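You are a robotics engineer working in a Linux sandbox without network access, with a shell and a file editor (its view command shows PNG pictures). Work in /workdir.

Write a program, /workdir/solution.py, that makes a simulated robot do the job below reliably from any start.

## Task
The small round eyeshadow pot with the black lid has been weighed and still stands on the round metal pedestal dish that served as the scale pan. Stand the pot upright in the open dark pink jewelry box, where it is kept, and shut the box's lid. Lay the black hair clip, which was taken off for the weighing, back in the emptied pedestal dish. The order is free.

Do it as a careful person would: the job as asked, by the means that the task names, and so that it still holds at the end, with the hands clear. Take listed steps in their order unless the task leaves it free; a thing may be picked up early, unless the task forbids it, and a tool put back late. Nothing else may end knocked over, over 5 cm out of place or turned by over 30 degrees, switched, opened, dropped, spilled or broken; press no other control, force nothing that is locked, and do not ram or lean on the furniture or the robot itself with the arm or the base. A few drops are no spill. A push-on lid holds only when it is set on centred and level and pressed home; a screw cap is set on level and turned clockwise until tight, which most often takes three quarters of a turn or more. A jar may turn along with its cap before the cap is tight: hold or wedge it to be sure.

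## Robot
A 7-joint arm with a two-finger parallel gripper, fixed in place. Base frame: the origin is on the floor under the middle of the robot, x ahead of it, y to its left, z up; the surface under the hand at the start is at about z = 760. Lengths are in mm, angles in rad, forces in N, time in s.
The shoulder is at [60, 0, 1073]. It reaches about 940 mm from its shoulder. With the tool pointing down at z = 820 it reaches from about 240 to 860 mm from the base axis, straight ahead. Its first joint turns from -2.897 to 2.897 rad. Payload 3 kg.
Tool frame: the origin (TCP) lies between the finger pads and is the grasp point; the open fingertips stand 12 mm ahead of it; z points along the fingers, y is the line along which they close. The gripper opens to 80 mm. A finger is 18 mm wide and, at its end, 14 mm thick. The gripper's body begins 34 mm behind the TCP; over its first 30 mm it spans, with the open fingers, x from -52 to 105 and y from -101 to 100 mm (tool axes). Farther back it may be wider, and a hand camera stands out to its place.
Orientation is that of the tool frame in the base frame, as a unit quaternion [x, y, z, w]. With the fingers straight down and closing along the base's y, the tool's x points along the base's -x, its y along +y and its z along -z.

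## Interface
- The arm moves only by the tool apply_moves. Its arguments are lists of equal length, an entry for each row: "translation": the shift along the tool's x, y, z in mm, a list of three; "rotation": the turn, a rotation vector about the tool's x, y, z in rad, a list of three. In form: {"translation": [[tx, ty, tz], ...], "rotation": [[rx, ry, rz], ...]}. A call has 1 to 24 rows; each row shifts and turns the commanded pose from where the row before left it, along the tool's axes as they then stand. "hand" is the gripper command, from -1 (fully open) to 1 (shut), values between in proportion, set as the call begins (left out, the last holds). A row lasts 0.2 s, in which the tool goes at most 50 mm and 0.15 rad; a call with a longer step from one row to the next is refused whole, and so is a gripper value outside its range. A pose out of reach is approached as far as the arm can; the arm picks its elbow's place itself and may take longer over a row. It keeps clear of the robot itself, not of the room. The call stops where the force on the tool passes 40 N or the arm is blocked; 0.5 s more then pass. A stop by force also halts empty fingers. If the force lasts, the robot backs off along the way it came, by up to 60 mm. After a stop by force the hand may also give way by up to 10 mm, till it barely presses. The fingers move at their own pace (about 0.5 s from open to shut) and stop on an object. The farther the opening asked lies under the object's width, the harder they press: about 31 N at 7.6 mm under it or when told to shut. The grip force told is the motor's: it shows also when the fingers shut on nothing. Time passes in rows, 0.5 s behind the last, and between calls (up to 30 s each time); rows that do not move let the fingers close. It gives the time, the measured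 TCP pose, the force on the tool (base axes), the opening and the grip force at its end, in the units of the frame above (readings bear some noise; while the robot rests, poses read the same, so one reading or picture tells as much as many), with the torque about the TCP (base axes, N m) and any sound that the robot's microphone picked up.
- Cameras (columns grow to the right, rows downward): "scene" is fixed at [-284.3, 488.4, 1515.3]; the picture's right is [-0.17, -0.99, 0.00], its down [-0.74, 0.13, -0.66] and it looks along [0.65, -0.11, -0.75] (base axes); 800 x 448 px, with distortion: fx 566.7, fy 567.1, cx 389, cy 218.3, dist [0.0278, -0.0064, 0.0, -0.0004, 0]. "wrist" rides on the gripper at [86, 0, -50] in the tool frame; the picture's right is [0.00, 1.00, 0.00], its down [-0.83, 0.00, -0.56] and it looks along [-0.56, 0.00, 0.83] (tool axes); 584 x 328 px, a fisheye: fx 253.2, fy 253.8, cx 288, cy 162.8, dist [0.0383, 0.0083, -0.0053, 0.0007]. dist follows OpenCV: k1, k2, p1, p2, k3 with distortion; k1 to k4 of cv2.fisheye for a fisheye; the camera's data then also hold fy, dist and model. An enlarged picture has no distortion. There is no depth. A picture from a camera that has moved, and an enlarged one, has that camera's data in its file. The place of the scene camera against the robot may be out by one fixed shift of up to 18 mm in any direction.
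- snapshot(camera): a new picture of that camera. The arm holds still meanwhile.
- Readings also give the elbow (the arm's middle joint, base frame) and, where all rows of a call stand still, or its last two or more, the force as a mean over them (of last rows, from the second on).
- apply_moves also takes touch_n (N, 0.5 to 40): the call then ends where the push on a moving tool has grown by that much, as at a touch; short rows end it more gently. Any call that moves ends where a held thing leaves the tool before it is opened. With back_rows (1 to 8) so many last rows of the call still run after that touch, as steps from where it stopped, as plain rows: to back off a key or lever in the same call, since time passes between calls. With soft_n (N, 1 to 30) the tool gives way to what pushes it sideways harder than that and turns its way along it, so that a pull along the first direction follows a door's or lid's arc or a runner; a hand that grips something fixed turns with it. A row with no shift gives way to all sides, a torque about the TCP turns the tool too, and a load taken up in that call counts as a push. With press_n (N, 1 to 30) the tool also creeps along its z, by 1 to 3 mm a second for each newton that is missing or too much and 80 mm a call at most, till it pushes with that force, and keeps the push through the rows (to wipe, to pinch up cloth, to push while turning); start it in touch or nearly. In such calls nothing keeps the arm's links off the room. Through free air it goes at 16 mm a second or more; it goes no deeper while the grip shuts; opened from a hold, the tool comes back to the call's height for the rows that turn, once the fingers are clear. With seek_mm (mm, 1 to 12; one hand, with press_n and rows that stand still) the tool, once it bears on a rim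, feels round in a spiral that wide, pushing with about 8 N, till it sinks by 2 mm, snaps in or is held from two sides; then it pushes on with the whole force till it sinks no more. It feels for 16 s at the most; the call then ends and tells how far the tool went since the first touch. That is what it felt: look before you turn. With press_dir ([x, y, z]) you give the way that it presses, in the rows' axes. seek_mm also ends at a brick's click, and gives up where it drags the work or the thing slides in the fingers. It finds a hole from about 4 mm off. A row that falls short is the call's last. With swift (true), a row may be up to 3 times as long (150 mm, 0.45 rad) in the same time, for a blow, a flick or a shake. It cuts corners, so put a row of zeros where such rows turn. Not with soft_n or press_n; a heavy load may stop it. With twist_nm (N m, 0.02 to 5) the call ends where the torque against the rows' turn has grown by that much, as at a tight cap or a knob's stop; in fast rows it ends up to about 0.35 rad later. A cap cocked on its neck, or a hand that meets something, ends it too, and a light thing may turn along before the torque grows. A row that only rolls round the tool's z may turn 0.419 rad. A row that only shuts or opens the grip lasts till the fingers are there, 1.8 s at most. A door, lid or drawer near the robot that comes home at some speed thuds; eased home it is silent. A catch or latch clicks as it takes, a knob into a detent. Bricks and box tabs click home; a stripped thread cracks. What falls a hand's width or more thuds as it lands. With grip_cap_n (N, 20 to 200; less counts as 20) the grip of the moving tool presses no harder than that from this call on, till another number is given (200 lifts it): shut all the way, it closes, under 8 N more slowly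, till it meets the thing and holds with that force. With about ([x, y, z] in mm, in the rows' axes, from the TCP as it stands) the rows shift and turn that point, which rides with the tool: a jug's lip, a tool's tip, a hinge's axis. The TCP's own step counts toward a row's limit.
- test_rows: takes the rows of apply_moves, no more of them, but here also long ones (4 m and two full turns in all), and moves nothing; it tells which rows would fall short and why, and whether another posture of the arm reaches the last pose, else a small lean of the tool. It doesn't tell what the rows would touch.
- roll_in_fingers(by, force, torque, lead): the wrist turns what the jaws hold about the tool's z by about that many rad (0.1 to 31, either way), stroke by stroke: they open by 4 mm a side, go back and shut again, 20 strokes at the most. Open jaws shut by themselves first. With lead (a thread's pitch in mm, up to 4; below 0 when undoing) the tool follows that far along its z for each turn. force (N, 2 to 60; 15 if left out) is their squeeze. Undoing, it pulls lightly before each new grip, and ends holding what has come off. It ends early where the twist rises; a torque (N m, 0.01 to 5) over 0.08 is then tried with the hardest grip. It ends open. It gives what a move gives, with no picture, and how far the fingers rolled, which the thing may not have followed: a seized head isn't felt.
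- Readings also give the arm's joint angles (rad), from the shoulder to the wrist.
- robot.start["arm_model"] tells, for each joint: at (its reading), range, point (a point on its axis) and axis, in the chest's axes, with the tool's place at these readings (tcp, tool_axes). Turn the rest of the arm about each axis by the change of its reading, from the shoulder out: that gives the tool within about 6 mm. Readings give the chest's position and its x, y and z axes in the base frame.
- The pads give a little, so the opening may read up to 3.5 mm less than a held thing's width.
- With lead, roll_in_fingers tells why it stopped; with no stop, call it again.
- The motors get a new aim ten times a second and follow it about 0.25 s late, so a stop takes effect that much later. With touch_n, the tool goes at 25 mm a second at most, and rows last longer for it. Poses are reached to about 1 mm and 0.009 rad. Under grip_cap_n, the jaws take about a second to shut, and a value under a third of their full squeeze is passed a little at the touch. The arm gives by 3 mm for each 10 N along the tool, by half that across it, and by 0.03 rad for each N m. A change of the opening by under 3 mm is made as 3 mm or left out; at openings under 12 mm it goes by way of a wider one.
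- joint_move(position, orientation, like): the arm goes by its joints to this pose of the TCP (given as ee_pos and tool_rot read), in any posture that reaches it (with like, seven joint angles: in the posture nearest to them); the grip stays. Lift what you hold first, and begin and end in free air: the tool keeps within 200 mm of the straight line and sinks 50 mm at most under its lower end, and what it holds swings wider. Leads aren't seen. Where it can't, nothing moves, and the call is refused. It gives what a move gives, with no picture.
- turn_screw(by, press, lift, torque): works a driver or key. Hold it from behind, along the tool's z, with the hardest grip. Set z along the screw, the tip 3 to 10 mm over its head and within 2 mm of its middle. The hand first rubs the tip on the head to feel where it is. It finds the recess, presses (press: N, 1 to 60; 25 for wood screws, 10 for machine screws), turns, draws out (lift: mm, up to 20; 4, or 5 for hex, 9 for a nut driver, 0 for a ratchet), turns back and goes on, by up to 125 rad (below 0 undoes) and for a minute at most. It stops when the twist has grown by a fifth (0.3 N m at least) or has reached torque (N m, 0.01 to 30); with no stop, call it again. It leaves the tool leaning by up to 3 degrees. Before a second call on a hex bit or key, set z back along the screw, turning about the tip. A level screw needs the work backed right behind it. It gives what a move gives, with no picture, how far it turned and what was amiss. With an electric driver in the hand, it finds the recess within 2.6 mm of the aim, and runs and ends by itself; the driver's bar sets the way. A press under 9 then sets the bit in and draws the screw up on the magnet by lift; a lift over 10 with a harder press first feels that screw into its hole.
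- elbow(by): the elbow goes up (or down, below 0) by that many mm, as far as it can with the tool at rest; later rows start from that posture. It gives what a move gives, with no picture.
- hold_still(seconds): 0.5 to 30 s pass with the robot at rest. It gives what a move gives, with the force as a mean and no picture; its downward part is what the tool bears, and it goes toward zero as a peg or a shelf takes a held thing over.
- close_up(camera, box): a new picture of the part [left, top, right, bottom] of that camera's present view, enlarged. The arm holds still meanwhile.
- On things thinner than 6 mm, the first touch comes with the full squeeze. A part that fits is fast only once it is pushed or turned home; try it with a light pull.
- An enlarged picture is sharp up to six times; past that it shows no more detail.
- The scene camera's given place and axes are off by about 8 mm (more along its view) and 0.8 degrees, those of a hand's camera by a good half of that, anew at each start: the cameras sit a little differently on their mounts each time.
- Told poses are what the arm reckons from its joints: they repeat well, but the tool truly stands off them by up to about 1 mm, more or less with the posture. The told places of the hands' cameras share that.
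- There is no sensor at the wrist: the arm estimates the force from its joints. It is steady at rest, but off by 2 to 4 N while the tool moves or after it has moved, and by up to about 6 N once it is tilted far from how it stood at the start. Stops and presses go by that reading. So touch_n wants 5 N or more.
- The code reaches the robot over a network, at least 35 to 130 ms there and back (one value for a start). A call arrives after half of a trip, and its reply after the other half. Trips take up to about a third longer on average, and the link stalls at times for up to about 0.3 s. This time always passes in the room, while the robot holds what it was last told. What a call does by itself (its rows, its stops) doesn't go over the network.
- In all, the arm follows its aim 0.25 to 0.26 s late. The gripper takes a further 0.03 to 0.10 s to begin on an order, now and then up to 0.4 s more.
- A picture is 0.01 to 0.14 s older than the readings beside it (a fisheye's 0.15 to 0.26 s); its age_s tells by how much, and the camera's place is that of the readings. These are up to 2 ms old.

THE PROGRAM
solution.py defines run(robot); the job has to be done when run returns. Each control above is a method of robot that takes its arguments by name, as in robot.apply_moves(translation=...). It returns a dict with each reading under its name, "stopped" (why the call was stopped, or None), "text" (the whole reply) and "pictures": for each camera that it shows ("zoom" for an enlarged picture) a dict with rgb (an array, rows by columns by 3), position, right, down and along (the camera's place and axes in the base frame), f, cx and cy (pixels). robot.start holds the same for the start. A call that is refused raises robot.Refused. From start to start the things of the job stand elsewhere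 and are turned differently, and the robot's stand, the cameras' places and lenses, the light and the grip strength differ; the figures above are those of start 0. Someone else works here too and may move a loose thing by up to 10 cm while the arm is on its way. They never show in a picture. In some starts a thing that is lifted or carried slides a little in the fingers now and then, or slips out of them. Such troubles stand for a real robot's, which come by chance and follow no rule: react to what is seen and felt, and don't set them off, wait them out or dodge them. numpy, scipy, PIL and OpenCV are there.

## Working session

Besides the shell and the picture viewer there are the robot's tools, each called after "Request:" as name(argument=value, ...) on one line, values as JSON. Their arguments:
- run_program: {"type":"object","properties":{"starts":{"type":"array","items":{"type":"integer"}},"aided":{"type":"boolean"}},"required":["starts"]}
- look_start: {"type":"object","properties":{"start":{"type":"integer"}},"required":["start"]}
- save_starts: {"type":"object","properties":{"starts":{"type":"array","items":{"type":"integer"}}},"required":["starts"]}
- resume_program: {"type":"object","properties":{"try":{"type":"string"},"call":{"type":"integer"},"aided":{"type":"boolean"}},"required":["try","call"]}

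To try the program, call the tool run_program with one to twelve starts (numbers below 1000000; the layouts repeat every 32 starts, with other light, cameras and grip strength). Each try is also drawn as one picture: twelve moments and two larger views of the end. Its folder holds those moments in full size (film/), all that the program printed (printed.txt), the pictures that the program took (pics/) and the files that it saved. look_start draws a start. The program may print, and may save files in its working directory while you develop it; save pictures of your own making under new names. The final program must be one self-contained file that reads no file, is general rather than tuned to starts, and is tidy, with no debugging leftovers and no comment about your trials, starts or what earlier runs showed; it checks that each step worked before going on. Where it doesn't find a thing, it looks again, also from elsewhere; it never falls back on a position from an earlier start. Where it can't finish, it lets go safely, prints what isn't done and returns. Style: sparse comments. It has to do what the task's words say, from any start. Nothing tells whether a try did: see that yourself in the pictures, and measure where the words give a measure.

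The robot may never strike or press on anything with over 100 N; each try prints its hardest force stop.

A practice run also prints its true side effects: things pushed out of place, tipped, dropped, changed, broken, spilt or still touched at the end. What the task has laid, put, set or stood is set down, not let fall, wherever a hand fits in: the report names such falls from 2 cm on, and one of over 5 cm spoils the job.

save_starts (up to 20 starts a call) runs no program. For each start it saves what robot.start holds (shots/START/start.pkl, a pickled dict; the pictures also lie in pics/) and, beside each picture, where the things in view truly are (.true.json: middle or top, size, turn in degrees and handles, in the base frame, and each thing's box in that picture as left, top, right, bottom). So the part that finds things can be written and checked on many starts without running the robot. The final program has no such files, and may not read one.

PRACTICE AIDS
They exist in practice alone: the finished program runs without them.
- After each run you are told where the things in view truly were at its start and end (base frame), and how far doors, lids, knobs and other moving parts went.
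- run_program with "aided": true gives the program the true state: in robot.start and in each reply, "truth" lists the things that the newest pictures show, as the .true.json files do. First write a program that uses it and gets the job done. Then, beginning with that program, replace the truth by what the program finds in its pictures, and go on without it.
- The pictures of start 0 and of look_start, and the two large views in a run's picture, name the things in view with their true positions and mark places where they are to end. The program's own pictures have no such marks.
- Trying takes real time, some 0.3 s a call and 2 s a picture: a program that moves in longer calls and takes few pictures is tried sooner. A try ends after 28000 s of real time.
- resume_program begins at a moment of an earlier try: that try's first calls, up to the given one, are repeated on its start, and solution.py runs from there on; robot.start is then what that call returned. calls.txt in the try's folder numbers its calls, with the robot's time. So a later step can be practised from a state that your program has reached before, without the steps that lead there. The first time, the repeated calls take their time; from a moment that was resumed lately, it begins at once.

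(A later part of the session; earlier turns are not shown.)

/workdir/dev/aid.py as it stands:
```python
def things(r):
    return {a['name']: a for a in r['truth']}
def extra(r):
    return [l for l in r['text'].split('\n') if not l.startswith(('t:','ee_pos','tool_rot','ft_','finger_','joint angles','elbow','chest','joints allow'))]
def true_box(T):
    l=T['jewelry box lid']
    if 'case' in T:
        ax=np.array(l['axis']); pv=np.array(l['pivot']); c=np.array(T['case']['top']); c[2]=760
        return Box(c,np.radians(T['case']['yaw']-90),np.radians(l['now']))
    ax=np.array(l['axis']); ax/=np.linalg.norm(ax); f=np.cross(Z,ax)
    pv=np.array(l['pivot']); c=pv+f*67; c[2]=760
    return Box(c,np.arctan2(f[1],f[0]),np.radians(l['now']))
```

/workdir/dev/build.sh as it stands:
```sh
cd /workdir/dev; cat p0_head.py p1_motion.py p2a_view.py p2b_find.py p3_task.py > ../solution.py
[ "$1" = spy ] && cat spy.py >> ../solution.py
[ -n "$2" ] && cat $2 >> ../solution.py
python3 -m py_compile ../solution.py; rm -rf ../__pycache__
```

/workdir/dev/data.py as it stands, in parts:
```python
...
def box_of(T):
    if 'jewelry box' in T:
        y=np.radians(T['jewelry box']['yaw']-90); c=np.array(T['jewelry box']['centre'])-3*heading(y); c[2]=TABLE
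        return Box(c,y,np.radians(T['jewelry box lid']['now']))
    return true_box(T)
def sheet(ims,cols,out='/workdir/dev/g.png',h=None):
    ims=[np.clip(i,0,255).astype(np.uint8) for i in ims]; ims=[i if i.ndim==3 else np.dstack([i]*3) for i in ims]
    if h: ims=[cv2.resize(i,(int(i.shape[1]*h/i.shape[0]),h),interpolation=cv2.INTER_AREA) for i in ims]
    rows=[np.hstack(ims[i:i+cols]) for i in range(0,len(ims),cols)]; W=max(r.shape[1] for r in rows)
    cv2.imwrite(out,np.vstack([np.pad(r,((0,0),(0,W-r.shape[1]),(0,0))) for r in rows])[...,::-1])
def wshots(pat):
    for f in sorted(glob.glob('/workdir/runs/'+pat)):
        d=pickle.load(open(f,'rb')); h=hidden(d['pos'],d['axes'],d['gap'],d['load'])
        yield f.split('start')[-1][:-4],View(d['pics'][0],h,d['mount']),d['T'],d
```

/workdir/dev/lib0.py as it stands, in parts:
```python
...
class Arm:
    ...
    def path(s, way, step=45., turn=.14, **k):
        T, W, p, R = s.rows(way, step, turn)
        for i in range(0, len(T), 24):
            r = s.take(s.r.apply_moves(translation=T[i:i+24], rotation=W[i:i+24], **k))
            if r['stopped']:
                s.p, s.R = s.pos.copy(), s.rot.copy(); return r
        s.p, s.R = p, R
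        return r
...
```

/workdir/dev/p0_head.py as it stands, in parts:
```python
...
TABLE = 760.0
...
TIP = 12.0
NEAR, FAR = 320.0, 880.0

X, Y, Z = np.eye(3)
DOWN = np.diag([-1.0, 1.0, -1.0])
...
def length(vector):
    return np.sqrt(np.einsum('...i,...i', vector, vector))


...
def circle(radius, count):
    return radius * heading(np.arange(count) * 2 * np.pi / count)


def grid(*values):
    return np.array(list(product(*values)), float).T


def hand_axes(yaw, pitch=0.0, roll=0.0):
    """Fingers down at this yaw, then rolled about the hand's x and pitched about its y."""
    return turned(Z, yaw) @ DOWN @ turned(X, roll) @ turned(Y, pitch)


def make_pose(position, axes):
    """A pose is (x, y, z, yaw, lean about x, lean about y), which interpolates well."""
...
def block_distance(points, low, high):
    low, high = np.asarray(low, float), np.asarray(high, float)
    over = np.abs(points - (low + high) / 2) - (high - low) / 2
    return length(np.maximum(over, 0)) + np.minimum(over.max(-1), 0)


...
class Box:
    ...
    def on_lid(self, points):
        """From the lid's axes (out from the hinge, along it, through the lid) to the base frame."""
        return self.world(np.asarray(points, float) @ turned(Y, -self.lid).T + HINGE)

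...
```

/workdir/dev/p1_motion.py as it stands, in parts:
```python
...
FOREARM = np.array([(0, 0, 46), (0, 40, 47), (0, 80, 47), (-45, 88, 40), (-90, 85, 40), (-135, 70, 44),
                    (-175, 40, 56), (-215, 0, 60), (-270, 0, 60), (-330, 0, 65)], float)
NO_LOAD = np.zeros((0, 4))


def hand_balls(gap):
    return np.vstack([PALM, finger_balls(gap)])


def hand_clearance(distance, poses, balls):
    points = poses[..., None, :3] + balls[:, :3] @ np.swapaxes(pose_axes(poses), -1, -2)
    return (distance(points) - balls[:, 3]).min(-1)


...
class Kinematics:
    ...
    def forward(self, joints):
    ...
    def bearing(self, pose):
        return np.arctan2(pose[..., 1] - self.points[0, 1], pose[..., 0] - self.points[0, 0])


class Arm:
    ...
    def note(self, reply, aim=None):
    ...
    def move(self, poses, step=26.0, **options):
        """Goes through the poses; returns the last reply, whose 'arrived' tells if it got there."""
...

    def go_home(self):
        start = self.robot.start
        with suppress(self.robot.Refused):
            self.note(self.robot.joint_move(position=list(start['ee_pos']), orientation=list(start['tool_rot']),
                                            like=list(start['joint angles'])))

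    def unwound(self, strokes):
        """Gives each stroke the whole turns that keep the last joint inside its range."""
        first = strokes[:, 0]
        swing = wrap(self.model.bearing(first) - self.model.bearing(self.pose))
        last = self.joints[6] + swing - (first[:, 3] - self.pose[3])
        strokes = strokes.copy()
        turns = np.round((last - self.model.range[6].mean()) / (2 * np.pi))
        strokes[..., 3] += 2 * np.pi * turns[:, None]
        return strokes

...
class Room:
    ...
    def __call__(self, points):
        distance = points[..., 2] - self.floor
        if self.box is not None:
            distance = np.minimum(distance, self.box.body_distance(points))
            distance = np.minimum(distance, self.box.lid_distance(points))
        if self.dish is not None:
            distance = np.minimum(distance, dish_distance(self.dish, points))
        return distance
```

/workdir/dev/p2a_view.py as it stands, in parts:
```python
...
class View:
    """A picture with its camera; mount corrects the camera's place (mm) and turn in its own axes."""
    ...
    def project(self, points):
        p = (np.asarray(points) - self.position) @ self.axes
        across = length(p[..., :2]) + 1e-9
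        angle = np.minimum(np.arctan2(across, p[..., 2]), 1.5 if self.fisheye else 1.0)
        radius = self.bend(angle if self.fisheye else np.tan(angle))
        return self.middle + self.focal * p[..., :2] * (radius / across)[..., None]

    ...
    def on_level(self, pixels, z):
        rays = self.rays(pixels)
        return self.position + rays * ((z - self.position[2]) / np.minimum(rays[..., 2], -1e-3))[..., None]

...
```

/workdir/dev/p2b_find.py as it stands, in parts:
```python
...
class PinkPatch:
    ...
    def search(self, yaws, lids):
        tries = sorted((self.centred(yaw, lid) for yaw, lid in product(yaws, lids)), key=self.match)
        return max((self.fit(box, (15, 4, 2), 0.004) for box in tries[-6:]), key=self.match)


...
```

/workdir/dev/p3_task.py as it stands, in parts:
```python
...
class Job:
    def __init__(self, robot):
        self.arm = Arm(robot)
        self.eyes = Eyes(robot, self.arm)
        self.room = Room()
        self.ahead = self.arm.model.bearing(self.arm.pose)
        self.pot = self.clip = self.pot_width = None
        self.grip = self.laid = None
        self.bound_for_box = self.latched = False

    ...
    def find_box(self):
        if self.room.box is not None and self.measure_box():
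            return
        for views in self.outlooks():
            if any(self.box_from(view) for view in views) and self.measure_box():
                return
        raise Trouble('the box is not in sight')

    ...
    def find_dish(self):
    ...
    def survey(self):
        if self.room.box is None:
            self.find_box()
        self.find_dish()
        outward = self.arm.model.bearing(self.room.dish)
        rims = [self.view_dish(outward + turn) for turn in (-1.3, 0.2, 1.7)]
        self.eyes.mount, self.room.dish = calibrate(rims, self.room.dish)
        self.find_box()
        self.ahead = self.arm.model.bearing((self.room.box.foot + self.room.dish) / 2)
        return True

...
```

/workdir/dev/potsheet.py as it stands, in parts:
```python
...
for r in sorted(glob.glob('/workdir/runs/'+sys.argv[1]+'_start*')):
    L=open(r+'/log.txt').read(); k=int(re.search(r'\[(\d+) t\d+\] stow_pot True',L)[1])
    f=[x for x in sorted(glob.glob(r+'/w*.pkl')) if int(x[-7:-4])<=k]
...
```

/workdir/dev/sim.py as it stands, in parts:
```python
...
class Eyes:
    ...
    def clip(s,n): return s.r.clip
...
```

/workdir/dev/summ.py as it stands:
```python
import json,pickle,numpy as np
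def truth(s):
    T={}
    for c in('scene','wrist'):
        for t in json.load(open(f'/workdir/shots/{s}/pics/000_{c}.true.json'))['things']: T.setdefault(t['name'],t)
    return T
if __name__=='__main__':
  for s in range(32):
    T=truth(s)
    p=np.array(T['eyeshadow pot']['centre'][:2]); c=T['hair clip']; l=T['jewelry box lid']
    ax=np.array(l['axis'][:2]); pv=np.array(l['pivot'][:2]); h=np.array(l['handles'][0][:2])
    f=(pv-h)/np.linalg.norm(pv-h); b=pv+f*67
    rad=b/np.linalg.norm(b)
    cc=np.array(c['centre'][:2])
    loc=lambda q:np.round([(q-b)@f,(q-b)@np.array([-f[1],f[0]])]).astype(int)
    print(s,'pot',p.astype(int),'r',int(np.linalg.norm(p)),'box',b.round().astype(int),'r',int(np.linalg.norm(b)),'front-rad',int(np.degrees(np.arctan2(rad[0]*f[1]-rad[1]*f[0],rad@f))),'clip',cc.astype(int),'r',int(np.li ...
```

View /workdir/dev/g.png

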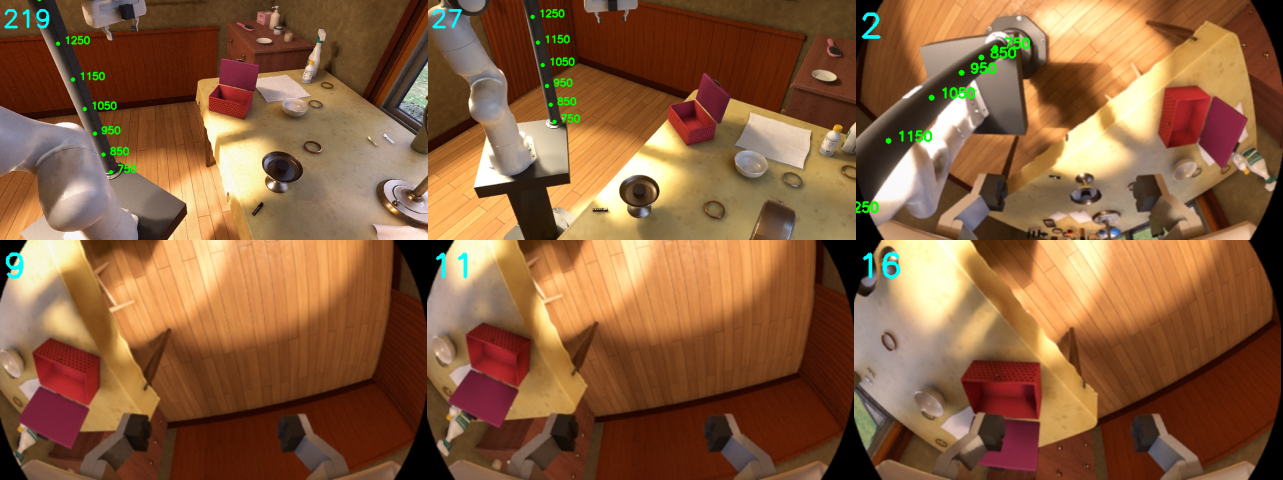

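```bash
cd /workdir/dev; grep -B2 -A2 "robot's body" ../runs/019_start134/log.txt ../runs/023_start0/log.txt | cut -c1-170 | head -24; python3 - <<'E'
from data import *
o=[]
for n in list(range(52))+[187,219]:
    s=pickle.load(open(f'/workdir/shots/{n}/start.pkl','rb')); v=View(s['pictures']['scene']); T=truth(n%32); K=Kinematics(s)
    c=v.on_level(v.middle,TABLE); m=(np.array(T['eyeshadow pot']['centre'])+np.array(T['jewelry box lid']['centre']))/2
    o.append((K.bearing(c)-K.bearing(m),K.bearing(np.array(s['ee_pos']))-K.bearing(m),K.bearing(m),K.bearing(c)))
o=np.array(o); print(o.min(0),o.max(0),o.std(0))
E
cat > x_mast.py <<'E'
def run(robot):
    arm = Arm(robot)
    like = np.array([0.9, -0.35, 0, 2.28, 0, 1.2, 0.9]); _, _, tcp, tool = arm.model.forward(like)
    print(tcp, make_pose(tcp, tool))
    try:
        r = robot.joint_move(position=list(tcp), orientation=list(Rotation.from_matrix(hand_axes(0.0)).as_quat()), like=list(like)); arm.note(r); print(r['t'], r['stopped'], r['joint angles'])
    except robot.Refused as e: print('refused', e); return
    if arm.reply['t'] < 100 and robot.start['ee_pos'][0] < -170:
        for yaw, pitch in ((np.pi, 0.0), (np.pi, -1.15)):
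            r = arm.move(make_pose(np.array([330, 500, 1250.]), hand_axes(yaw * 0.95, pitch))); print(r['arrived'], r['joint angles'])
        robot.snapshot(camera='wrist')
E
bash build.sh no x_mast.py
```

```text
../runs/019_start134/log.txt-[33 t59] see_dish [413.5 470.6] 70
../runs/019_start134/log.txt-[35 t64] box_from True [ 50.1 639.1] 89.0 lid 100
../runs/019_start134/log.txt:call 88 out of reach, approached as far as the arm can: row 23 (row 23: the arm would meet the robot's body; short by 
../runs/019_start134/log.txt-[88 t190] find_pot TROUBLE the pot is not in sight
../runs/019_start134/log.txt-[88 t190] stow_pot TROUBLE the pot is not in sight
../runs/019_start134/log.txt-[90 t195] see_dish [412.4 470. ] 61
../runs/019_start134/log.txt-[92 t199] box_from True [ 51.8 637.4] 88.4 lid 100
../runs/019_start134/log.txt:call 98 out of reach, approached as far as the arm can: row 8 (row 8: the arm would meet the robot's body; short by 19
../runs/019_start134/log.txt-[131 t278] find_pot TROUBLE the pot is not in sight
../runs/019_start134/log.txt-[131 t278] stow_pot TROUBLE the pot is not in sight
../runs/019_start134/log.txt-[133 t283] see_dish [413.6 470.8] 63
../runs/019_start134/log.txt-[135 t288] box_from True [ 51.3 638.1] 88.6 lid 100
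../runs/019_start134/log.txt:call 185 out of reach, approached as far as the arm can: row 3 (row 3: the arm would meet the robot's body; short by 11
../runs/019_start134/log.txt-[185 t391] find_pot TROUBLE the pot is not in sight
../runs/019_start134/log.txt-[185 t391] stow_pot TROUBLE the pot is not in sight
../runs/019_start134/log.txt-[187 t396] see_dish [412.8 470.5] 61
../runs/019_start134/log.txt-[189 t401] box_from True [ 51.4 637.4] 88.5 lid 100
../runs/019_start134/log.txt:call 195 out of reach, approached as far as the arm can: row 9 (row 9: the arm would meet the robot's body; short by 24
../runs/019_start134/log.txt:call 230 out of reach, approached as far as the arm can: row 24 (row 24: the arm would meet the robot's body; short by 
../runs/019_start134/log.txt-[230 t487] find_pot TROUBLE the pot is not in sight
../runs/019_start134/log.txt-[230 t487] stow_pot TROUBLE the pot is not in sight
../runs/019_start134/log.txt-[232 t492] see_dish [414.5 470.4] 58
../runs/019_start134/log.txt-[234 t497] box_from True [ 51.6 637.1] 88.6 lid 100
../runs/019_start134/log.txt:call 240 out of reach, approached as far as the arm can: row 8 (row 8: the arm would meet the robot's body; short by 16
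[-0.42175106 -0.74816505  0.24654147  0.02667536] [0.67443333 0.8647001  1.3481548  1.97641386] [0.31972459 0.44531278 0.32764995 0.46625183]
```

Request:
run_program(starts=[219], aided=true)

```text
start 219: the program ran to its end; ended at 0 s after 1 calls; force stops 0; side effects: none; picture: runs/035_start219/film.png
truly, at the start (base frame, mm): eyeshadow pot middle [392.0, 449.0, 844.0], turned -45.0 degrees; case top [34.0, 759.0, 765.0], turned 8.0 degrees; jewelry box lid middle [21.0, 845.0, 910.0], turned to 100.0 degrees (shut 0.0, open 100.0); hair clip middle [375.0, 317.0, 764.0], turned -101.0 degrees; clip stand top [392.0, 449.0, 834.0], turned -45.0 degrees
truly, at the end (base frame, mm): eyeshadow pot middle [392.0, 449.0, 844.0], turned -45.0 degrees; case top [34.0, 759.0, 765.0], turned 8.0 degrees; jewelry box lid middle [21.0, 845.0, 910.0], turned to 100.0 degrees (shut 0.0, open 100.0); hair clip middle [375.0, 317.0, 764.0], turned -101.0 degrees; clip stand top [392.0, 449.0, 834.0], turned -45.0 degrees
truly, parts that move: jewelry box lid turns from 0 (shut) to 100 (open) degrees: 100 at the start, 100 to 100 on the way, 100 at the end
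[ 338.42904489  351.12696885 1134.42019694] [ 3.38429045e+02  3.51126969e+02  1.13442020e+03  4.20412380e-04
  9.85668376e-03 -7.25205456e-03]
refused it found no way there; nothing moved
```

```bash
cd /workdir/dev; cat > x_mast.py <<'E'
import pickle
def run(robot):
    arm = Arm(robot); P = []
    for pos, yaw in (([450, 150, 1330.], 0.0), ([330, 520, 1330.], 0.6), ([380, -200, 1330.], -0.6)):
        r = arm.move(make_pose(np.array(pos), hand_axes(yaw + np.pi * 0.98, 0.0))); print(r['arrived'], r['joint angles'])
        r = arm.move(make_pose(np.array(pos), hand_axes(yaw + np.pi * 0.98, -0.75))); print(r['arrived'], r['joint angles'])
        P.append(robot.snapshot(camera='wrist')['pictures']['wrist'])
    pickle.dump(P, open('P.pkl', 'wb'))
E
bash build.sh no x_mast.py
```

```text
(no output)
```

Request:
run_program(starts=[11], aided=true)

```text
start 11: the program ran to its end; ended at 23 s after 11 calls; force stops 0; side effects: none; picture: runs/036_start11/film.png
truly, at the start (base frame, mm): eyeshadow pot middle [540.0, -60.0, 844.0], turned -90.0 degrees; case top [470.0, 418.0, 765.0], turned 68.0 degrees; jewelry box lid middle [390.0, 450.0, 910.0], turned to 100.0 degrees (shut 0.0, open 100.0); hair clip middle [434.0, 180.0, 764.0], turned -54.0 degrees; clip stand top [540.0, -60.0, 834.0], turned -90.0 degrees; eyeshadow pot lid middle [540.0, -60.0, 854.0], turned -90.0 degrees
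truly, at the end (base frame, mm): eyeshadow pot middle [540.0, -60.0, 844.0], turned -90.0 degrees; case top [470.0, 418.0, 765.0], turned 68.0 degrees; jewelry box lid middle [390.0, 450.0, 910.0], turned to 100.0 degrees (shut 0.0, open 100.0); hair clip middle [434.0, 180.0, 764.0], turned -54.0 degrees; clip stand top [540.0, -60.0, 834.0], turned -90.0 degrees
truly, parts that move: jewelry box lid turns from 0 (shut) to 100 (open) degrees: 100 at the start, 100 to 100 on the way, 100 at the end
True [0.78, -0.393, -0.304, 1.784, -0.115, 1.73, -2.602]
True [0.667, 0.15, -0.508, 1.223, 0.346, 2.503, -2.74]
True [1.096, 0.204, -0.007, 1.131, 0.002, 1.808, -2.583]
False [1.084, 0.543, -0.099, 0.565, 0.19, 2.236, -2.583]
True [0.546, -0.703, -0.649, 1.848, -0.417, 1.869, -2.587]
True [0.698, 0.131, -1.405, 1.346, 0.115, 2.52, -3.164]
```

```bash
cd /workdir/dev; cat > t_mast.py <<'E'
from data import *
ims=[]
f=np.array([-155,168,750.])
for p in pickle.load(open(sorted(glob.glob('/workdir/runs/*/P.pkl'))[-1],'rb')):
    v=View(p); im=np.ascontiguousarray(v.rgb).astype(np.uint8); print(v.position.round(),v.axes[:,2].round(2))
    for i,q in enumerate(v.project(f+np.arange(0,1100,100)[:,None]*Z)): cv2.circle(im,q.astype(int).tolist(),2,(0,255,0),-1); cv2.putText(im,str(int(f[2]+100*i)),(q+[12,0]).astype(int).tolist(),0,.35,(0,255,0),1)
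    ims.append(im)
sheet(ims,2)
E
python3 t_mast.py
```

```text
[ 546.  144. 1308.] [-0.97  0.06 -0.22]
[ 411.  569. 1358.] [-0.63 -0.38 -0.68]
[ 456. -259. 1308.] [-0.77  0.6  -0.23]
```

View /workdir/dev/g.png

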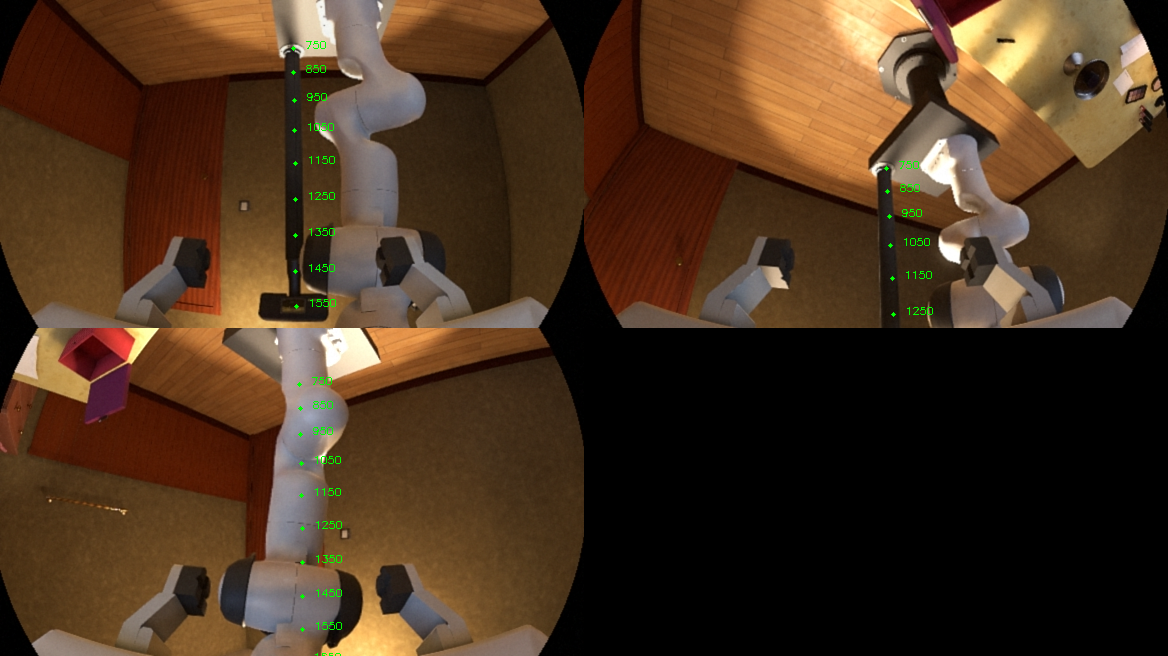

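```bash
cd /workdir/dev; cat > x_mast.py <<'E'
import pickle
def run(robot):
    arm = Arm(robot); P = []
    for pos, yaw in (([420, 150, 1330.], 0.0), ([300, 400, 1340.], 0.6), ([130, 480, 1340.], 1.2)):
        r = arm.move(make_pose(np.array(pos), hand_axes(yaw + np.pi * 0.98, -0.5 if P else 0))); print(r['arrived'], r['joint angles'])
        r = arm.move(make_pose(np.array(pos), hand_axes(yaw + np.pi * 0.98, -1.0))); print(r['arrived'], r['joint angles'])
        P.append(robot.snapshot(camera='wrist')['pictures']['wrist'])
    pickle.dump(P, open('P.pkl', 'wb'))
E
bash build.sh no x_mast.py
```

```text
(no output)
```

Request:
run_program(starts=[11], aided=true)

```text
start 11: the program ran to its end; ended at 17 s after 10 calls; force stops 0; side effects: none; picture: runs/037_start11/film.png
truly, at the start (base frame, mm): eyeshadow pot middle [540.0, -60.0, 844.0], turned -90.0 degrees; case top [470.0, 418.0, 765.0], turned 68.0 degrees; jewelry box lid middle [390.0, 450.0, 910.0], turned to 100.0 degrees (shut 0.0, open 100.0); hair clip middle [434.0, 180.0, 764.0], turned -54.0 degrees; clip stand top [540.0, -60.0, 834.0], turned -90.0 degrees; eyeshadow pot lid middle [540.0, -60.0, 854.0], turned -90.0 degrees
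truly, at the end (base frame, mm): eyeshadow pot middle [540.0, -60.0, 844.0], turned -90.0 degrees; case top [470.0, 418.0, 765.0], turned 68.0 degrees; jewelry box lid middle [390.0, 450.0, 910.0], turned to 100.0 degrees (shut 0.0, open 100.0); hair clip middle [434.0, 180.0, 764.0], turned -54.0 degrees; clip stand top [540.0, -60.0, 834.0], turned -90.0 degrees
truly, parts that move: jewelry box lid turns from 0 (shut) to 100 (open) degrees: 100 at the start, 100 to 100 on the way, 100 at the end
True [0.833, -0.483, -0.298, 1.855, -0.141, 1.745, -2.536]
True [0.695, 0.187, -0.581, 1.262, 0.48, 2.683, -2.691]
True [1.066, 0.161, -0.169, 1.129, 0.26, 2.311, -2.658]
True [0.899, 0.586, -0.206, 0.637, 0.84, 2.843, -2.318]
True [1.367, 0.302, -0.007, 0.911, 0.155, 2.414, -2.829]
False [1.332, 0.586, -0.003, 0.461, 0.283, 2.716, -2.731]
```

```bash
cd /workdir/dev; python3 t_mast.py
```

```text
[ 508.  145. 1286.] [-1.    0.06  0.02]
[ 376.  445. 1295.] [-0.86 -0.51  0.03]
[ 171.  570. 1328.] [-0.4  -0.86 -0.32]
```

View /workdir/dev/g.png

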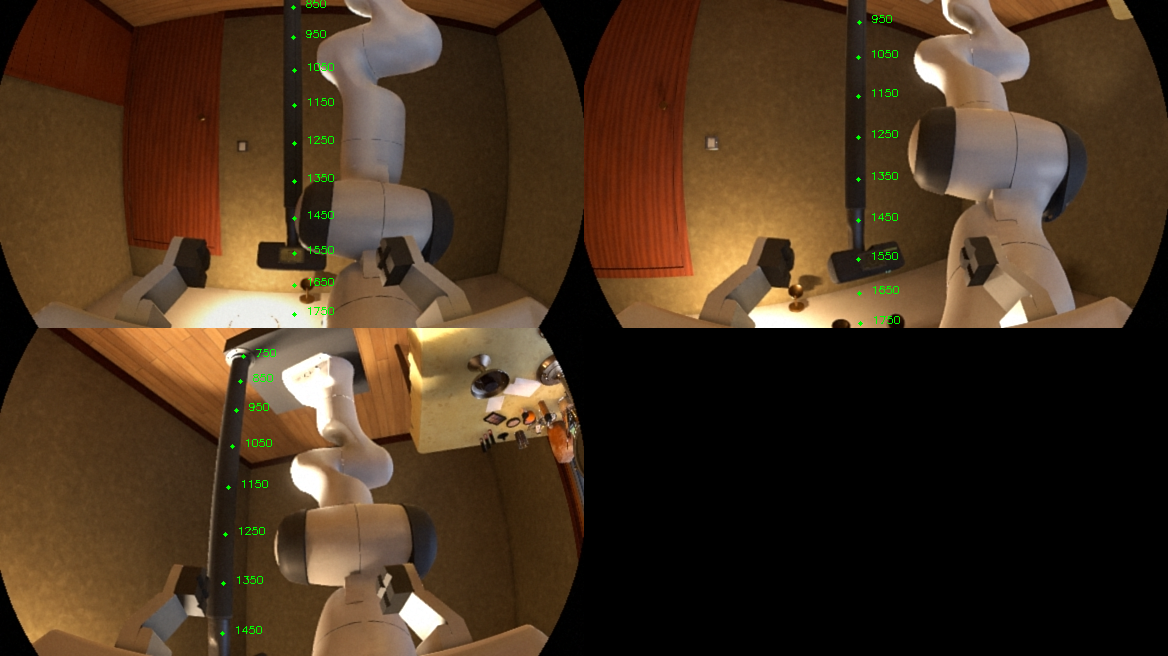

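```bash
cd /workdir/dev; cat > t_pole.py <<'E'
from data import *
import re,ast
np.set_printoptions(suppress=True,linewidth=200,precision=0)
K=Kinematics(pickle.load(open('/workdir/shots/0/start.pkl','rb')))
M=np.array([-155,168.])
def info(j):
    p,a,t,_=K.forward(j); out=[]
    for u,v in ((p[1],p[2]),(p[2],p[3]),(p[3],p[4]),(p[4],p[6])):
        q=u+np.linspace(0,1,50)[:,None]*(v-u); d=length(q[:,:2]-M); i=d.argmin(); out.append(d[i])
    q=p[3]+np.linspace(0,1,50)[:,None]*(p[4]-p[3]); i=length(q[:,:2]-M).argmin()
    return f'el {p[3]} wr {p[4]} tcp {t} d {np.array(out)} fa {q[i]}'
if __name__=='__main__':
  for r in ('019_start134','023_start0','029_start31','033_start219'):
    ks=[int(m) for m in re.findall(r"call (\d+) out of reach.*robot's body",open(f'/workdir/runs/{r}/log.txt').read())][:6]
    if not os.path.exists(f'/workdir/runs/{r}/joints.txt'): continue
    for l in open(f'/workdir/runs/{r}/joints.txt'):
        if int(l.split()[0]) in ks: print(r,l.split()[0],info(np.array(ast.literal_eval(re.search(r'\[.*?\]',l)[0]))))
  print('nearest among all'); R=[]
  for f in glob.glob('/workdir/runs/*/joints.txt'):
    if '219' in f: continue
    J=np.array([ast.literal_eval(re.search(r'\[.*?\]',l)[0]) for l in open(f)]); p=K.forward(J)[0]
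    q=p[:,3,None]+np.linspace(0,1,30)[:,None]*(p[:,4]-p[:,3])[:,None]; d=length(q[...,:2]-M).min(1); R.append((d.min(),f[14:-11],d.argmin(),J[d.argmin()]))
  for d,f,i,j in sorted(R,key=lambda r:r[0])[:8]: print(f,i,info(j))
  for n in (1,27,32,46,219): print(n,info(np.array(pickle.load(open(f'/workdir/shots/{n}/start.pkl','rb'))['joint angles'])))
E
python3 t_pole.py
```

```text
029_start31 3 el [ -39.  -25. 1384.] wr [ -17.  366. 1409.] tcp [  -7.  454. 1202.] d [272. 226. 127. 241.] fa [ -29.  158. 1395.]
033_start219 3 el [-218.   98. 1214.] wr [-137.  459. 1347.] tcp [-101.  538. 1139.] d [151.  94.  46. 292.] fa [-200.  179. 1244.]
033_start219 7 el [-257.   48. 1135.] wr [-119.  320. 1382.] tcp [ -62.  387. 1175.] d [176. 158.  37. 156.] fa [-187.  186. 1261.]
033_start219 14 el [-254.   85. 1100.] wr [ -92.  351. 1341.] tcp [  -8.  430. 1148.] d [153. 129.  42. 193.] fa [-191.  188. 1194.]
033_start219 27 el [-257.   48. 1135.] wr [-120.  321. 1383.] tcp [ -63.  388. 1176.] d [176. 158.  37. 157.] fa [-187.  187. 1262.]
033_start219 34 el [-254.   86. 1101.] wr [ -92.  352. 1341.] tcp [  -8.  430. 1148.] d [152. 128.  42. 194.] fa [-191.  189. 1194.]
033_start219 47 el [-257.   48. 1136.] wr [-119.  320. 1384.] tcp [ -63.  388. 1177.] d [176. 157.  37. 156.] fa [-187.  187. 1263.]
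nearest among all
028_start27 115 el [   2.  104. 1377.] wr [-198.  433. 1301.] tcp [-243.  507. 1093.] d [241. 170. 101. 269.] fa [ -67.  218. 1351.]
033_start181 0 el [   7.   31. 1394.] wr [-124.  400. 1356.] tcp [-152.  484. 1149.] d [273. 212. 107. 234.] fa [ -55.  204. 1376.]
026_start1 0 el [  -4.  -30. 1392.] wr [ -62.  359. 1402.] tcp [ -71.  447. 1195.] d [273. 248. 120. 212.] fa [ -36.  184. 1398.]
033_start199 0 el [  51.  -32. 1398.] wr [ -87.  333. 1352.] tcp [-117.  417. 1145.] d [273. 287. 122. 179.] fa [ -42.  214. 1367.]
032_start160 0 el [ -18.  -72. 1382.] wr [ -39.  320. 1362.] tcp [ -39.  409. 1155.] d [273. 276. 124. 191.] fa [ -32.  176. 1369.]
031_start31 0 el [ -39.  -34. 1383.] wr [ -23.  357. 1414.] tcp [ -14.  445. 1207.] d [273. 233. 124. 231.] fa [ -31.  166. 1399.]
029_start31 0 el [ -39.  -34. 1383.] wr [ -23.  357. 1414.] tcp [ -14.  445. 1207.] d [273. 233. 124. 231.] fa [ -31.  166. 1399.]
030_start31 0 el [ -39.  -34. 1383.] wr [ -23.  357. 1414.] tcp [ -14.  445. 1207.] d [273. 233. 124. 231.] fa [ -31.  166. 1399.]
1 el [  -4.  -30. 1392.] wr [ -62.  359. 1402.] tcp [ -71.  447. 1195.] d [273. 248. 120. 212.] fa [ -36.  184. 1398.]
27 el [  32.   18. 1398.] wr [-124.  377. 1425.] tcp [-159.  459. 1218.] d [273. 240. 111. 211.] fa [ -54.  216. 1413.]
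32 el [ -22.    3. 1389.] wr [ -76.  390. 1343.] tcp [ -84.  478. 1136.] d [273. 212. 109. 235.] fa [ -48.  185. 1367.]
46 el [  20.  -26. 1396.] wr [ -78.  353. 1370.] tcp [ -98.  440. 1163.] d [273. 262. 121. 200.] fa [ -38.  198. 1380.]
219 el [ -38.  -87. 1372.] wr [-156.  285. 1418.] tcp [-176.  371. 1210.] d [273. 280.  34. 117.] fa [-122.  179. 1405.]
```

```bash
cd /workdir/dev; cat > t_pole2.py <<'E'
from t_pole import *
def mast(p): return np.minimum(np.hypot(length(p[...,:2]-M),np.maximum(p[...,2]-1590,0))-24, block_distance(p,[-190,75,1515],[-120,260,1595]))
def balls(j):
    p,a,t,R=K.forward(j); c=p[4]+FOREARM[:,:2]@a[4:6]; return c,FOREARM[:,2],t,R
def clear(j):
    c,r,t,R=balls(j); return (mast(c)-r).min().round(), hand_clearance(mast,make_pose(t,R),hand_balls(80)).round()
if __name__=='__main__':
  for n in (219,31,27,32):
    j=np.array(pickle.load(open(f'/workdir/shots/{n}/start.pkl','rb'))['joint angles']); c,r,_,_=balls(j); print(n,mast(c)-r, 'x',c[:,0],'y',c[:,1])
  for j in ([-0.077, -1.206, 1.199, 1.787, 1.117, 1.834, 0.841],[0.038, -1.555, 0.817, 2.159, 1.079, 2.164, 0.86]):
    c,r,_,_=balls(np.array(j)); print(mast(c)-r)
  print(K.range.round(2).tolist())
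E
python3 t_pole2.py
```

```text
219 [ 47.  44.  56.  29.   0. -19. -18.  19.  35.  71.] x [-156. -195. -234. -231. -218. -194. -155. -107.  -95.  -81.] y [285. 276. 267. 222. 179. 138. 106.  76.  23. -35.]
31 [125. 107. 100.  74.  52.  12.  -3.  28.  37.  33.] x [ -23.  -63. -103. -115. -117. -107.  -81.  -45.  -51.  -57.] y [357. 362. 366. 322. 277. 231. 189. 145.  91.  32.]
27 [101.  88.  78.  53.  31.  -7. -11.  30.  51.  64.] x [-124. -161. -198. -188. -168. -137.  -94.  -42.  -21.    2.] y [377. 362. 346. 302. 262. 227. 202. 181. 131.  76.]
32 [165. 151. 144. 108.  65.  22.  -5.  14.  22.  32.] x [ -76. -116. -156. -160. -154. -135. -102.  -59.  -55.  -50.] y [390. 386. 383. 340. 297. 256. 221. 186. 134.  78.]
[215. 226. 240. 230. 200. 156.  97.  38.  20.  24.]
[ 86. 107. 126. 125. 105.  76.  32.  -2.  27.  64.]
[[-2.86, 2.86], [-1.73, 1.73], [-2.86, 2.86], [0.1, 3.04], [-2.86, 2.86], [-0.58, 3.12], [-3.65, 2.08]]
```

```bash
cd /workdir/dev; python3 - <<'E'
s=open('p1_motion.py').read()
old=s[s.index("    def go_home(self):"):s.index("    def unwound(self")]
new='''    def swing_to(self, joints):
        _, _, place, axes = self.model.forward(joints)
        try:
            self.note(self.robot.joint_move(position=place.tolist(), like=joints.tolist(),
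                                            orientation=Rotation.from_matrix(axes).as_quat().tolist()))
        except self.robot.Refused:
            return False
        return not self.reply['stopped']

    def go_home(self):
        """Takes a relaxed posture; an arm behind the stand's mast straightens up to get past it."""
        if not self.swing_to(HOME) and self.model.bearing(self.pose) > 1.6:
            way = np.array([self.joints, self.joints, HOME, HOME])
            way[:2, 0] += 0.5
            way[1:3, 3] = 0.7
            for joints in way:
                if not self.swing_to(joints):
                    break

'''
s=s.replace(old,new)
s=s.replace("NO_LOAD = np.zeros((0, 4))\n","NO_LOAD = np.zeros((0, 4))\nHOME = np.array([0.8, -0.35, 0.0, 2.28, 0.0, 1.21, 0.0])\n")
s=s.replace("        distance = points[..., 2] - self.floor\n","        distance = np.minimum(points[..., 2] - self.floor, length(points[..., :2] - MAST) - MAST_RADIUS)\n")
open('p1_motion.py','w').write(s)
s=open('p0_head.py').read()
s=s.replace("NEAR, FAR = 320.0, 880.0\n","NEAR, FAR = 320.0, 880.0\nMAST, MAST_RADIUS = np.array([-155.0, 168.0]), 25.0\n")
open('p0_head.py','w').write(s)
s=open('p3_task.py').read()
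s=s.replace('''        if self.room.box is None:
            self.find_box()
        self.find_dish()
        outward''','''        if self.arm.model.bearing(self.arm.pose) > 1.5:
            self.arm.go_home()
        if self.room.box is None:
            self.find_box()
        self.find_dish()
        outward''')
s=s.replace("self.ahead = self.arm.model.bearing(self.arm.pose)\n        self.pot =","self.ahead = min(self.arm.model.bearing(self.arm.pose), HOME[0])\n        self.pot =")
open('p3_task.py','w').write(s)
E
cat > t_pole3.py <<'E'
from t_pole2 import *
j=np.array(pickle.load(open('/workdir/shots/219/start.pkl','rb'))['joint angles'])
way=np.array([j,j,HOME,HOME]); way[:2,0]+=.5; way[1:3,3]=.7
for a,b in zip([j,*way],way): print([tuple(map(int,clear(a+(b-a)*t))) for t in np.linspace(0,1,6)],K.forward(b)[2])
E
python3 t_pole3.py; bash build.sh spy
```

```text
[(-19, 73), (4, 53), (17, 41), (16, 40), (26, 53), (43, 73)] [-325.  213. 1210.]
[(43, 73), (39, 94), (35, 90), (98, 104), (185, 154), (232, 224)] [-308. -117. 1760.]
[(232, 224), (185, 141), (140, 153), (96, 167), (72, 231), (92, 291)] [ 219.  165. 1877.]
[(92, 291), (118, 323), (122, 357), (131, 392), (145, 433), (160, 423)] [ 370.  320. 1134.]
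```

Request:
run_program(starts=[219,31,27], aided=true)

```text
start 219: the program ran to its end; ended at 203 s after 95 calls; force stops 0; side effects: none; picture: runs/038_start219/film.png
truly, at the start (base frame, mm): eyeshadow pot middle [392.0, 449.0, 844.0], turned -45.0 degrees; case top [34.0, 759.0, 765.0], turned 8.0 degrees; jewelry box lid middle [21.0, 845.0, 910.0], turned to 100.0 degrees (shut 0.0, open 100.0); hair clip middle [375.0, 317.0, 764.0], turned -101.0 degrees; clip stand top [392.0, 449.0, 834.0], turned -45.0 degrees
truly, at the end (base frame, mm): jewelry box lid middle [34.0, 759.0, 854.0], turned to -0.0 degrees (shut 0.0, open 100.0); hair clip middle [395.0, 445.0, 838.0], turned -86.0 degrees; clip stand top [392.0, 449.0, 834.0], turned -45.0 degrees; black hair clip arm middle [395.0, 445.0, 840.0], turned to -0.0 degrees (shut 0.0, open 24.0); pedestal dish middle [392.0, 449.0, 807.0], turned -45.0 degrees; bangle middle [456.0, 697.0, 765.0], turned -45.0 degrees; mirror head middle [774.0, 610.0, 1088.0], turned to -0.0 degrees (shut 0.0, open 180.0); mirror light knob middle [730.0, 559.0, 790.0], turned to 0.0 degrees (shut 0.0, open 120.0)
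truly, parts that move: jewelry box lid turns from 0 (shut) to 100 (open) degrees: 100 at the start, -0 to 100 on the way, -0 at the end; black hair clip arm turns from 0 (shut) to 24 (open) degrees: -0 at the start, -0 to -0 on the way, -0 at the end; mirror head turns from 0 (shut) to 180 (open) degrees: -0 at the start, -0 to -0 on the way, -0 at the end; mirror light knob turns from 0 (shut) to 120 (open) degrees: 0 at the start, 0 to 0 on the way, 0 at the end

start 31: the program ran to its end; ended at 180 s after 93 calls; force stops 0; side effects: none; picture: runs/038_start31/film.png
truly, at the start (base frame, mm): eyeshadow pot middle [479.0, 426.0, 844.0], turned -45.0 degrees; case top [250.0, 742.0, 765.0], turned 36.0 degrees; jewelry box lid middle [199.0, 812.0, 910.0], turned to 100.0 degrees (shut 0.0, open 100.0); hair clip middle [400.0, 537.0, 764.0], turned -57.0 degrees; clip stand top [479.0, 426.0, 834.0], turned -45.0 degrees
truly, at the end (base frame, mm): jewelry box lid middle [250.0, 742.0, 854.0], turned to -0.0 degrees (shut 0.0, open 100.0); hair clip middle [479.0, 427.0, 838.0], turned -66.0 degrees; clip stand top [479.0, 426.0, 834.0], turned -45.0 degrees; black hair clip arm middle [479.0, 427.0, 840.0], turned to -0.0 degrees (shut 0.0, open 24.0); pedestal dish middle [479.0, 426.0, 807.0], turned -45.0 degrees; mirror head middle [774.0, 610.0, 1088.0], turned to -0.0 degrees (shut 0.0, open 180.0); bangle middle [543.0, 673.0, 765.0], turned -45.0 degrees; mirror light knob middle [730.0, 559.0, 790.0], turned to 0.0 degrees (shut 0.0, open 120.0); paper tissue middle [766.0, 460.0, 762.0], its own corners [[679.0, 464.0, 762.0], [723.0, 382.0, 760.0], [856.0, 452.0, 760.0], [808.0, 539.0, 760.0]], 100% lying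 open; swatch card middle [760.0, 322.0, 760.0], turned -39.0 degrees; makeup mirror middle [774.0, 610.0, 929.0], turned -45.0 degrees
truly, parts that move: jewelry box lid turns from 0 (shut) to 100 (open) degrees: 100 at the start, -0 to 100 on the way, -0 at the end; black hair clip arm turns from 0 (shut) to 24 (open) degrees: -0 at the start, -0 to -0 on the way, -0 at the end; mirror head turns from 0 (shut) to 180 (open) degrees: -0 at the start, -0 to -0 on the way, -0 at the end; mirror light knob turns from 0 (shut) to 120 (open) degrees: 0 at the start, 0 to 0 on the way, 0 at the end; gold hair clip arm turns from 0 (shut) to 24 (open) degrees: -0 at the start, -0 to -0 on the way, -0 at the end; palette lid turns from 0 (shut) to 135 (open) degrees: -0 at the start, -0 to -0 on the way, -0 at the end
lay_clip: the fingers did not get hold of the thing

start 27: the program ran to its end; ended at 146 s after 74 calls; force stops 0; side effects: none; picture: runs/038_start27/film.png
truly, at the start (base frame, mm): eyeshadow pot middle [392.0, 449.0, 844.0], turned -45.0 degrees; case top [34.0, 759.0, 765.0], turned 8.0 degrees; jewelry box lid middle [21.0, 845.0, 910.0], turned to 100.0 degrees (shut 0.0, open 100.0); hair clip middle [375.0, 317.0, 764.0], turned -101.0 degrees; clip stand top [392.0, 449.0, 834.0], turned -45.0 degrees
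truly, at the end (base frame, mm): jewelry box lid middle [34.0, 759.0, 854.0], turned to -0.0 degrees (shut 0.0, open 100.0); hair clip middle [396.0, 445.0, 838.0], turned -85.0 degrees; clip stand top [392.0, 449.0, 834.0], turned -45.0 degrees; black hair clip arm middle [396.0, 445.0, 840.0], turned to -0.0 degrees (shut 0.0, open 24.0); pedestal dish middle [392.0, 449.0, 807.0], turned -45.0 degrees; bangle middle [456.0, 697.0, 765.0], turned -45.0 degrees; mirror head middle [774.0, 610.0, 1088.0], turned to -0.0 degrees (shut 0.0, open 180.0); mirror light knob middle [730.0, 559.0, 790.0], turned to 0.0 degrees (shut 0.0, open 120.0)
truly, parts that move: jewelry box lid turns from 0 (shut) to 100 (open) degrees: 100 at the start, -0 to 100 on the way, -0 at the end; black hair clip arm turns from 0 (shut) to 24 (open) degrees: -0 at the start, -0 to -0 on the way, -0 at the end; mirror head turns from 0 (shut) to 180 (open) degrees: -0 at the start, -0 to -0 on the way, -0 at the end; mirror light knob turns from 0 (shut) to 120 (open) degrees: 0 at the start, 0 to 0 on the way, 0 at the end
```

```bash
cd /workdir; for s in 219 31 27; do echo == $s; head -5 runs/038_start$s/joints.txt | cut -c1-95; head -6 runs/038_start$s/calls.txt | tr '\n' ';'; echo; grep -e 'shut_lid' -e 'lid [0-9]*$' -e TROUBLE -e 'out of' runs/038_start$s/log.txt | grep -e TROUBLE -e 'out of' -e box_from | awk '{printf "%s ", $NF}'; echo; done; grep -B3 -A6 'close_on TROUBLE' runs/038_start31/log.txt | cut -c1-100; for s in 206 180; do grep -B2 -A4 'close_on TROUBLE' runs/033_start$s/log.txt | grep see_clip| cut -c1-100; done
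```

```text
== 219
0 [1.166, -0.565, 0.749, 2.093, 0.372, 1.492, 1.798] [-174.8, 371.1, 1210.7] [-0.001, 1.0, 0.0,
1 [1.632, -0.583, 0.771, 2.089, 0.387, 1.501, 1.78] [-324.5, 212.3, 1210.6] [-0.249, 0.968, 0.0
2 [1.641, -0.585, 0.719, 0.707, 0.426, 1.492, 1.784] [-307.7, -116.8, 1759.5] [-0.416, 0.685, 0
3 [0.775, -0.339, 0.003, 0.679, 0.026, 1.223, -0.009] [219.8, 165.1, 1877.2] [-0.276, 0.649, 0.
4 [0.766, -0.349, 0.031, 2.279, 0.014, 1.211, -0.014] [370.7, 320.2, 1133.4] [-0.391, 0.92, 0.0
1 1.7 s joint_move;2 4.8 s joint_move;3 8.0 s joint_move;4 11.4 s joint_move;5 11.5 s snapshot;6 11.7 s snapshot;
100 100 100 100 100 86 76 2 
== 31
0 [0.86, -0.48, 0.703, 2.077, 0.305, 1.449, 1.466] [-14.1, 445.3, 1207.0] [0.0, 1.0, 0.001, 0.0
1 [0.773, -0.347, 0.024, 2.276, 0.009, 1.215, -0.005] [371.0, 320.0, 1133.4] [-0.387, 0.922, 0.
4 [1.147, 0.518, 0.302, 1.419, -0.155, 1.227, 0.41] [194.2, 688.6, 1049.4] [-0.502, 0.865, 0.00
8 [0.675, 0.129, 0.129, 2.002, -0.019, 1.009, -0.234] [463.9, 416.5, 1035.5] [-0.501, 0.866, 0.
10 [0.742, 0.19, 0.049, 1.916, -0.016, 1.035, 1.148] [483.9, 425.8, 1035.8] [0.174, 0.985, -0.0
1 2.8 s joint_move;2 2.8 s snapshot;3 2.9 s snapshot;4 8.3 s apply_moves;5 8.4 s snapshot;6 9.0 s snapshot;
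100 100 100 100 100 3 thing thing was was 
== 27
0 [1.649, -0.18, 0.332, 1.883, 0.059, 1.428, 1.965] [-158.4, 459.0, 1218.0] [-0.001, 1.0, 0.001
1 [0.784, -0.354, 0.014, 2.286, 0.005, 1.203, -0.007] [370.7, 319.2, 1133.2] [-0.39, 0.921, 0.0
4 [1.372, 0.686, 0.452, 1.183, -0.283, 1.335, 1.108] [-11.7, 731.3, 1049.3] [-0.339, 0.941, -0.
5 [1.372, 0.684, 0.452, 1.183, -0.283, 1.335, 1.107] [-11.7, 731.2, 1050.5] [-0.339, 0.941, -0.
9 [0.672, 0.098, 0.262, 2.046, -0.031, 1.002, 0.246] [400.9, 454.0, 1034.5] [-0.344, 0.939, -0.
1 3.4 s joint_move;2 3.5 s snapshot;3 3.7 s snapshot;4 9.8 s apply_moves;5 10.7 s apply_moves;6 10.8 s snapshot;
100 100 100 100 100 1 
[58 t113] see_clip [402.6 536.7 763.5] 122
call 60 stopped in row 5: the force on the tool changed by as much as was asked; the commanded pose 
[60 t120] lower short 0.5 at [402.8 537.6 772.5] [-57.6   0.1  -0.1] gap 36.1 f [-0.5, 1.5, 1.5]
[64 t126] close_on TROUBLE the fingers did not get hold of the thing
[64 t126] lay_clip TROUBLE the fingers did not get hold of the thing
[67 t130] see_dish [480.6 424.8] 66
[71 t134] see_clip TROUBLE the clip is not where it was
[75 t143] see_clip TROUBLE the clip is not where it was
[77 t148] see_clip [488.4 521.  763.5] 128
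[80 t154] see_clip [487.  522.  763.5] 129
[71 t129] see_clip [284.5 572.9 763.5] 96
[74 t132] see_clip [284.4 573.1 763.5] 96
[86 t168] see_clip [528.6 389.7 763.5] 156
[89 t174] see_clip [527.3 390.  763.5] 154
```

```bash
cd /workdir/dev; sed -n '/stow_pot True/,/shut_lid True/p' ../runs/038_start219/log.txt | cut -c1-90 | head -12; python3 - <<'E'
from data import *
import re
ims=[]
for r,ks in (('038_start219',None),('038_start27',None)):
    L=open(f'/workdir/runs/{r}/log.txt').read(); L=L[L.index('stow_pot True'):]
    for k in re.findall(r'\[(\d+) t\d+\] (?:check_box|box_from)',L)[:(4 if '219' in r else 2)]:
        for n,v,T,d in wshots(f'{r}/w{int(k):03d}.pkl'):
            b=box_of(T); im=np.ascontiguousarray(v.rgb).astype(np.uint8); c=v.project(b.on_lid([140,0,9])).astype(int)
            im=cv2.resize(im,None,fx=3,fy=3,interpolation=cv2.INTER_CUBIC)
            for p in v.project(b.on_lid(grid((132,151),(-21,21),(6,13)).T)): cv2.circle(im,(3*p+1).astype(int).tolist(),2,(0,255,0),-1)
            im=np.pad(im,((500,500),(500,500),(0,0))); c=np.clip(3*c+500,150,[2000,1700]); ims.append(im[c[1]-130:c[1]+130,c[0]-150:c[0]+150])
sheet(ims,6,h=200)
print({k:v for k,v in T.items() if 'box' in k})
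E
```

```text
[39 t81] stow_pot True
[42 t85] box_from True [ 35.6 759.4] 278.2 lid 100
[44 t90] check_box None [ 35.6 759.4] 278.2 lid 100
[48 t105] shut_lid False
[51 t108] box_from True [ 36.3 760.2] 278.1 lid 86
[53 t113] check_box None [ 36.3 760.2] 278.1 lid 86
[57 t128] shut_lid False
[60 t132] box_from True [ 36.8 759.5] 278.0 lid 76
[62 t137] check_box None [ 36.8 759.5] 278.0 lid 76
[66 t152] shut_lid False
[69 t156] box_from True [ 36.5 760.1] 278.1 lid 2
[71 t159] check_box None [ 36.5 760.1] 278.1 lid 2
{'jewelry box lid': {'name': 'jewelry box lid', 'centre': [21.0, 845.0, 910.0], 'handles': [[19.0, 860.0, 984.0]], 'moves': 'turns', 'axis': [-0.99, -0.15, 0.0], 'pivot': [24.0, 826.0, 845.0], 'now': 100.0, 'shut_open': [0.0, 100.0]}, 'jewelry box': {'name': 'jewelry box', 'centre': [34.0, 756.0, 802.0], 'size': [190.0, 136.0, 85.0], 'yaw': 8.0, 'tilt': 0, 'foot_top_z': [760.0, 845.0]}}
```

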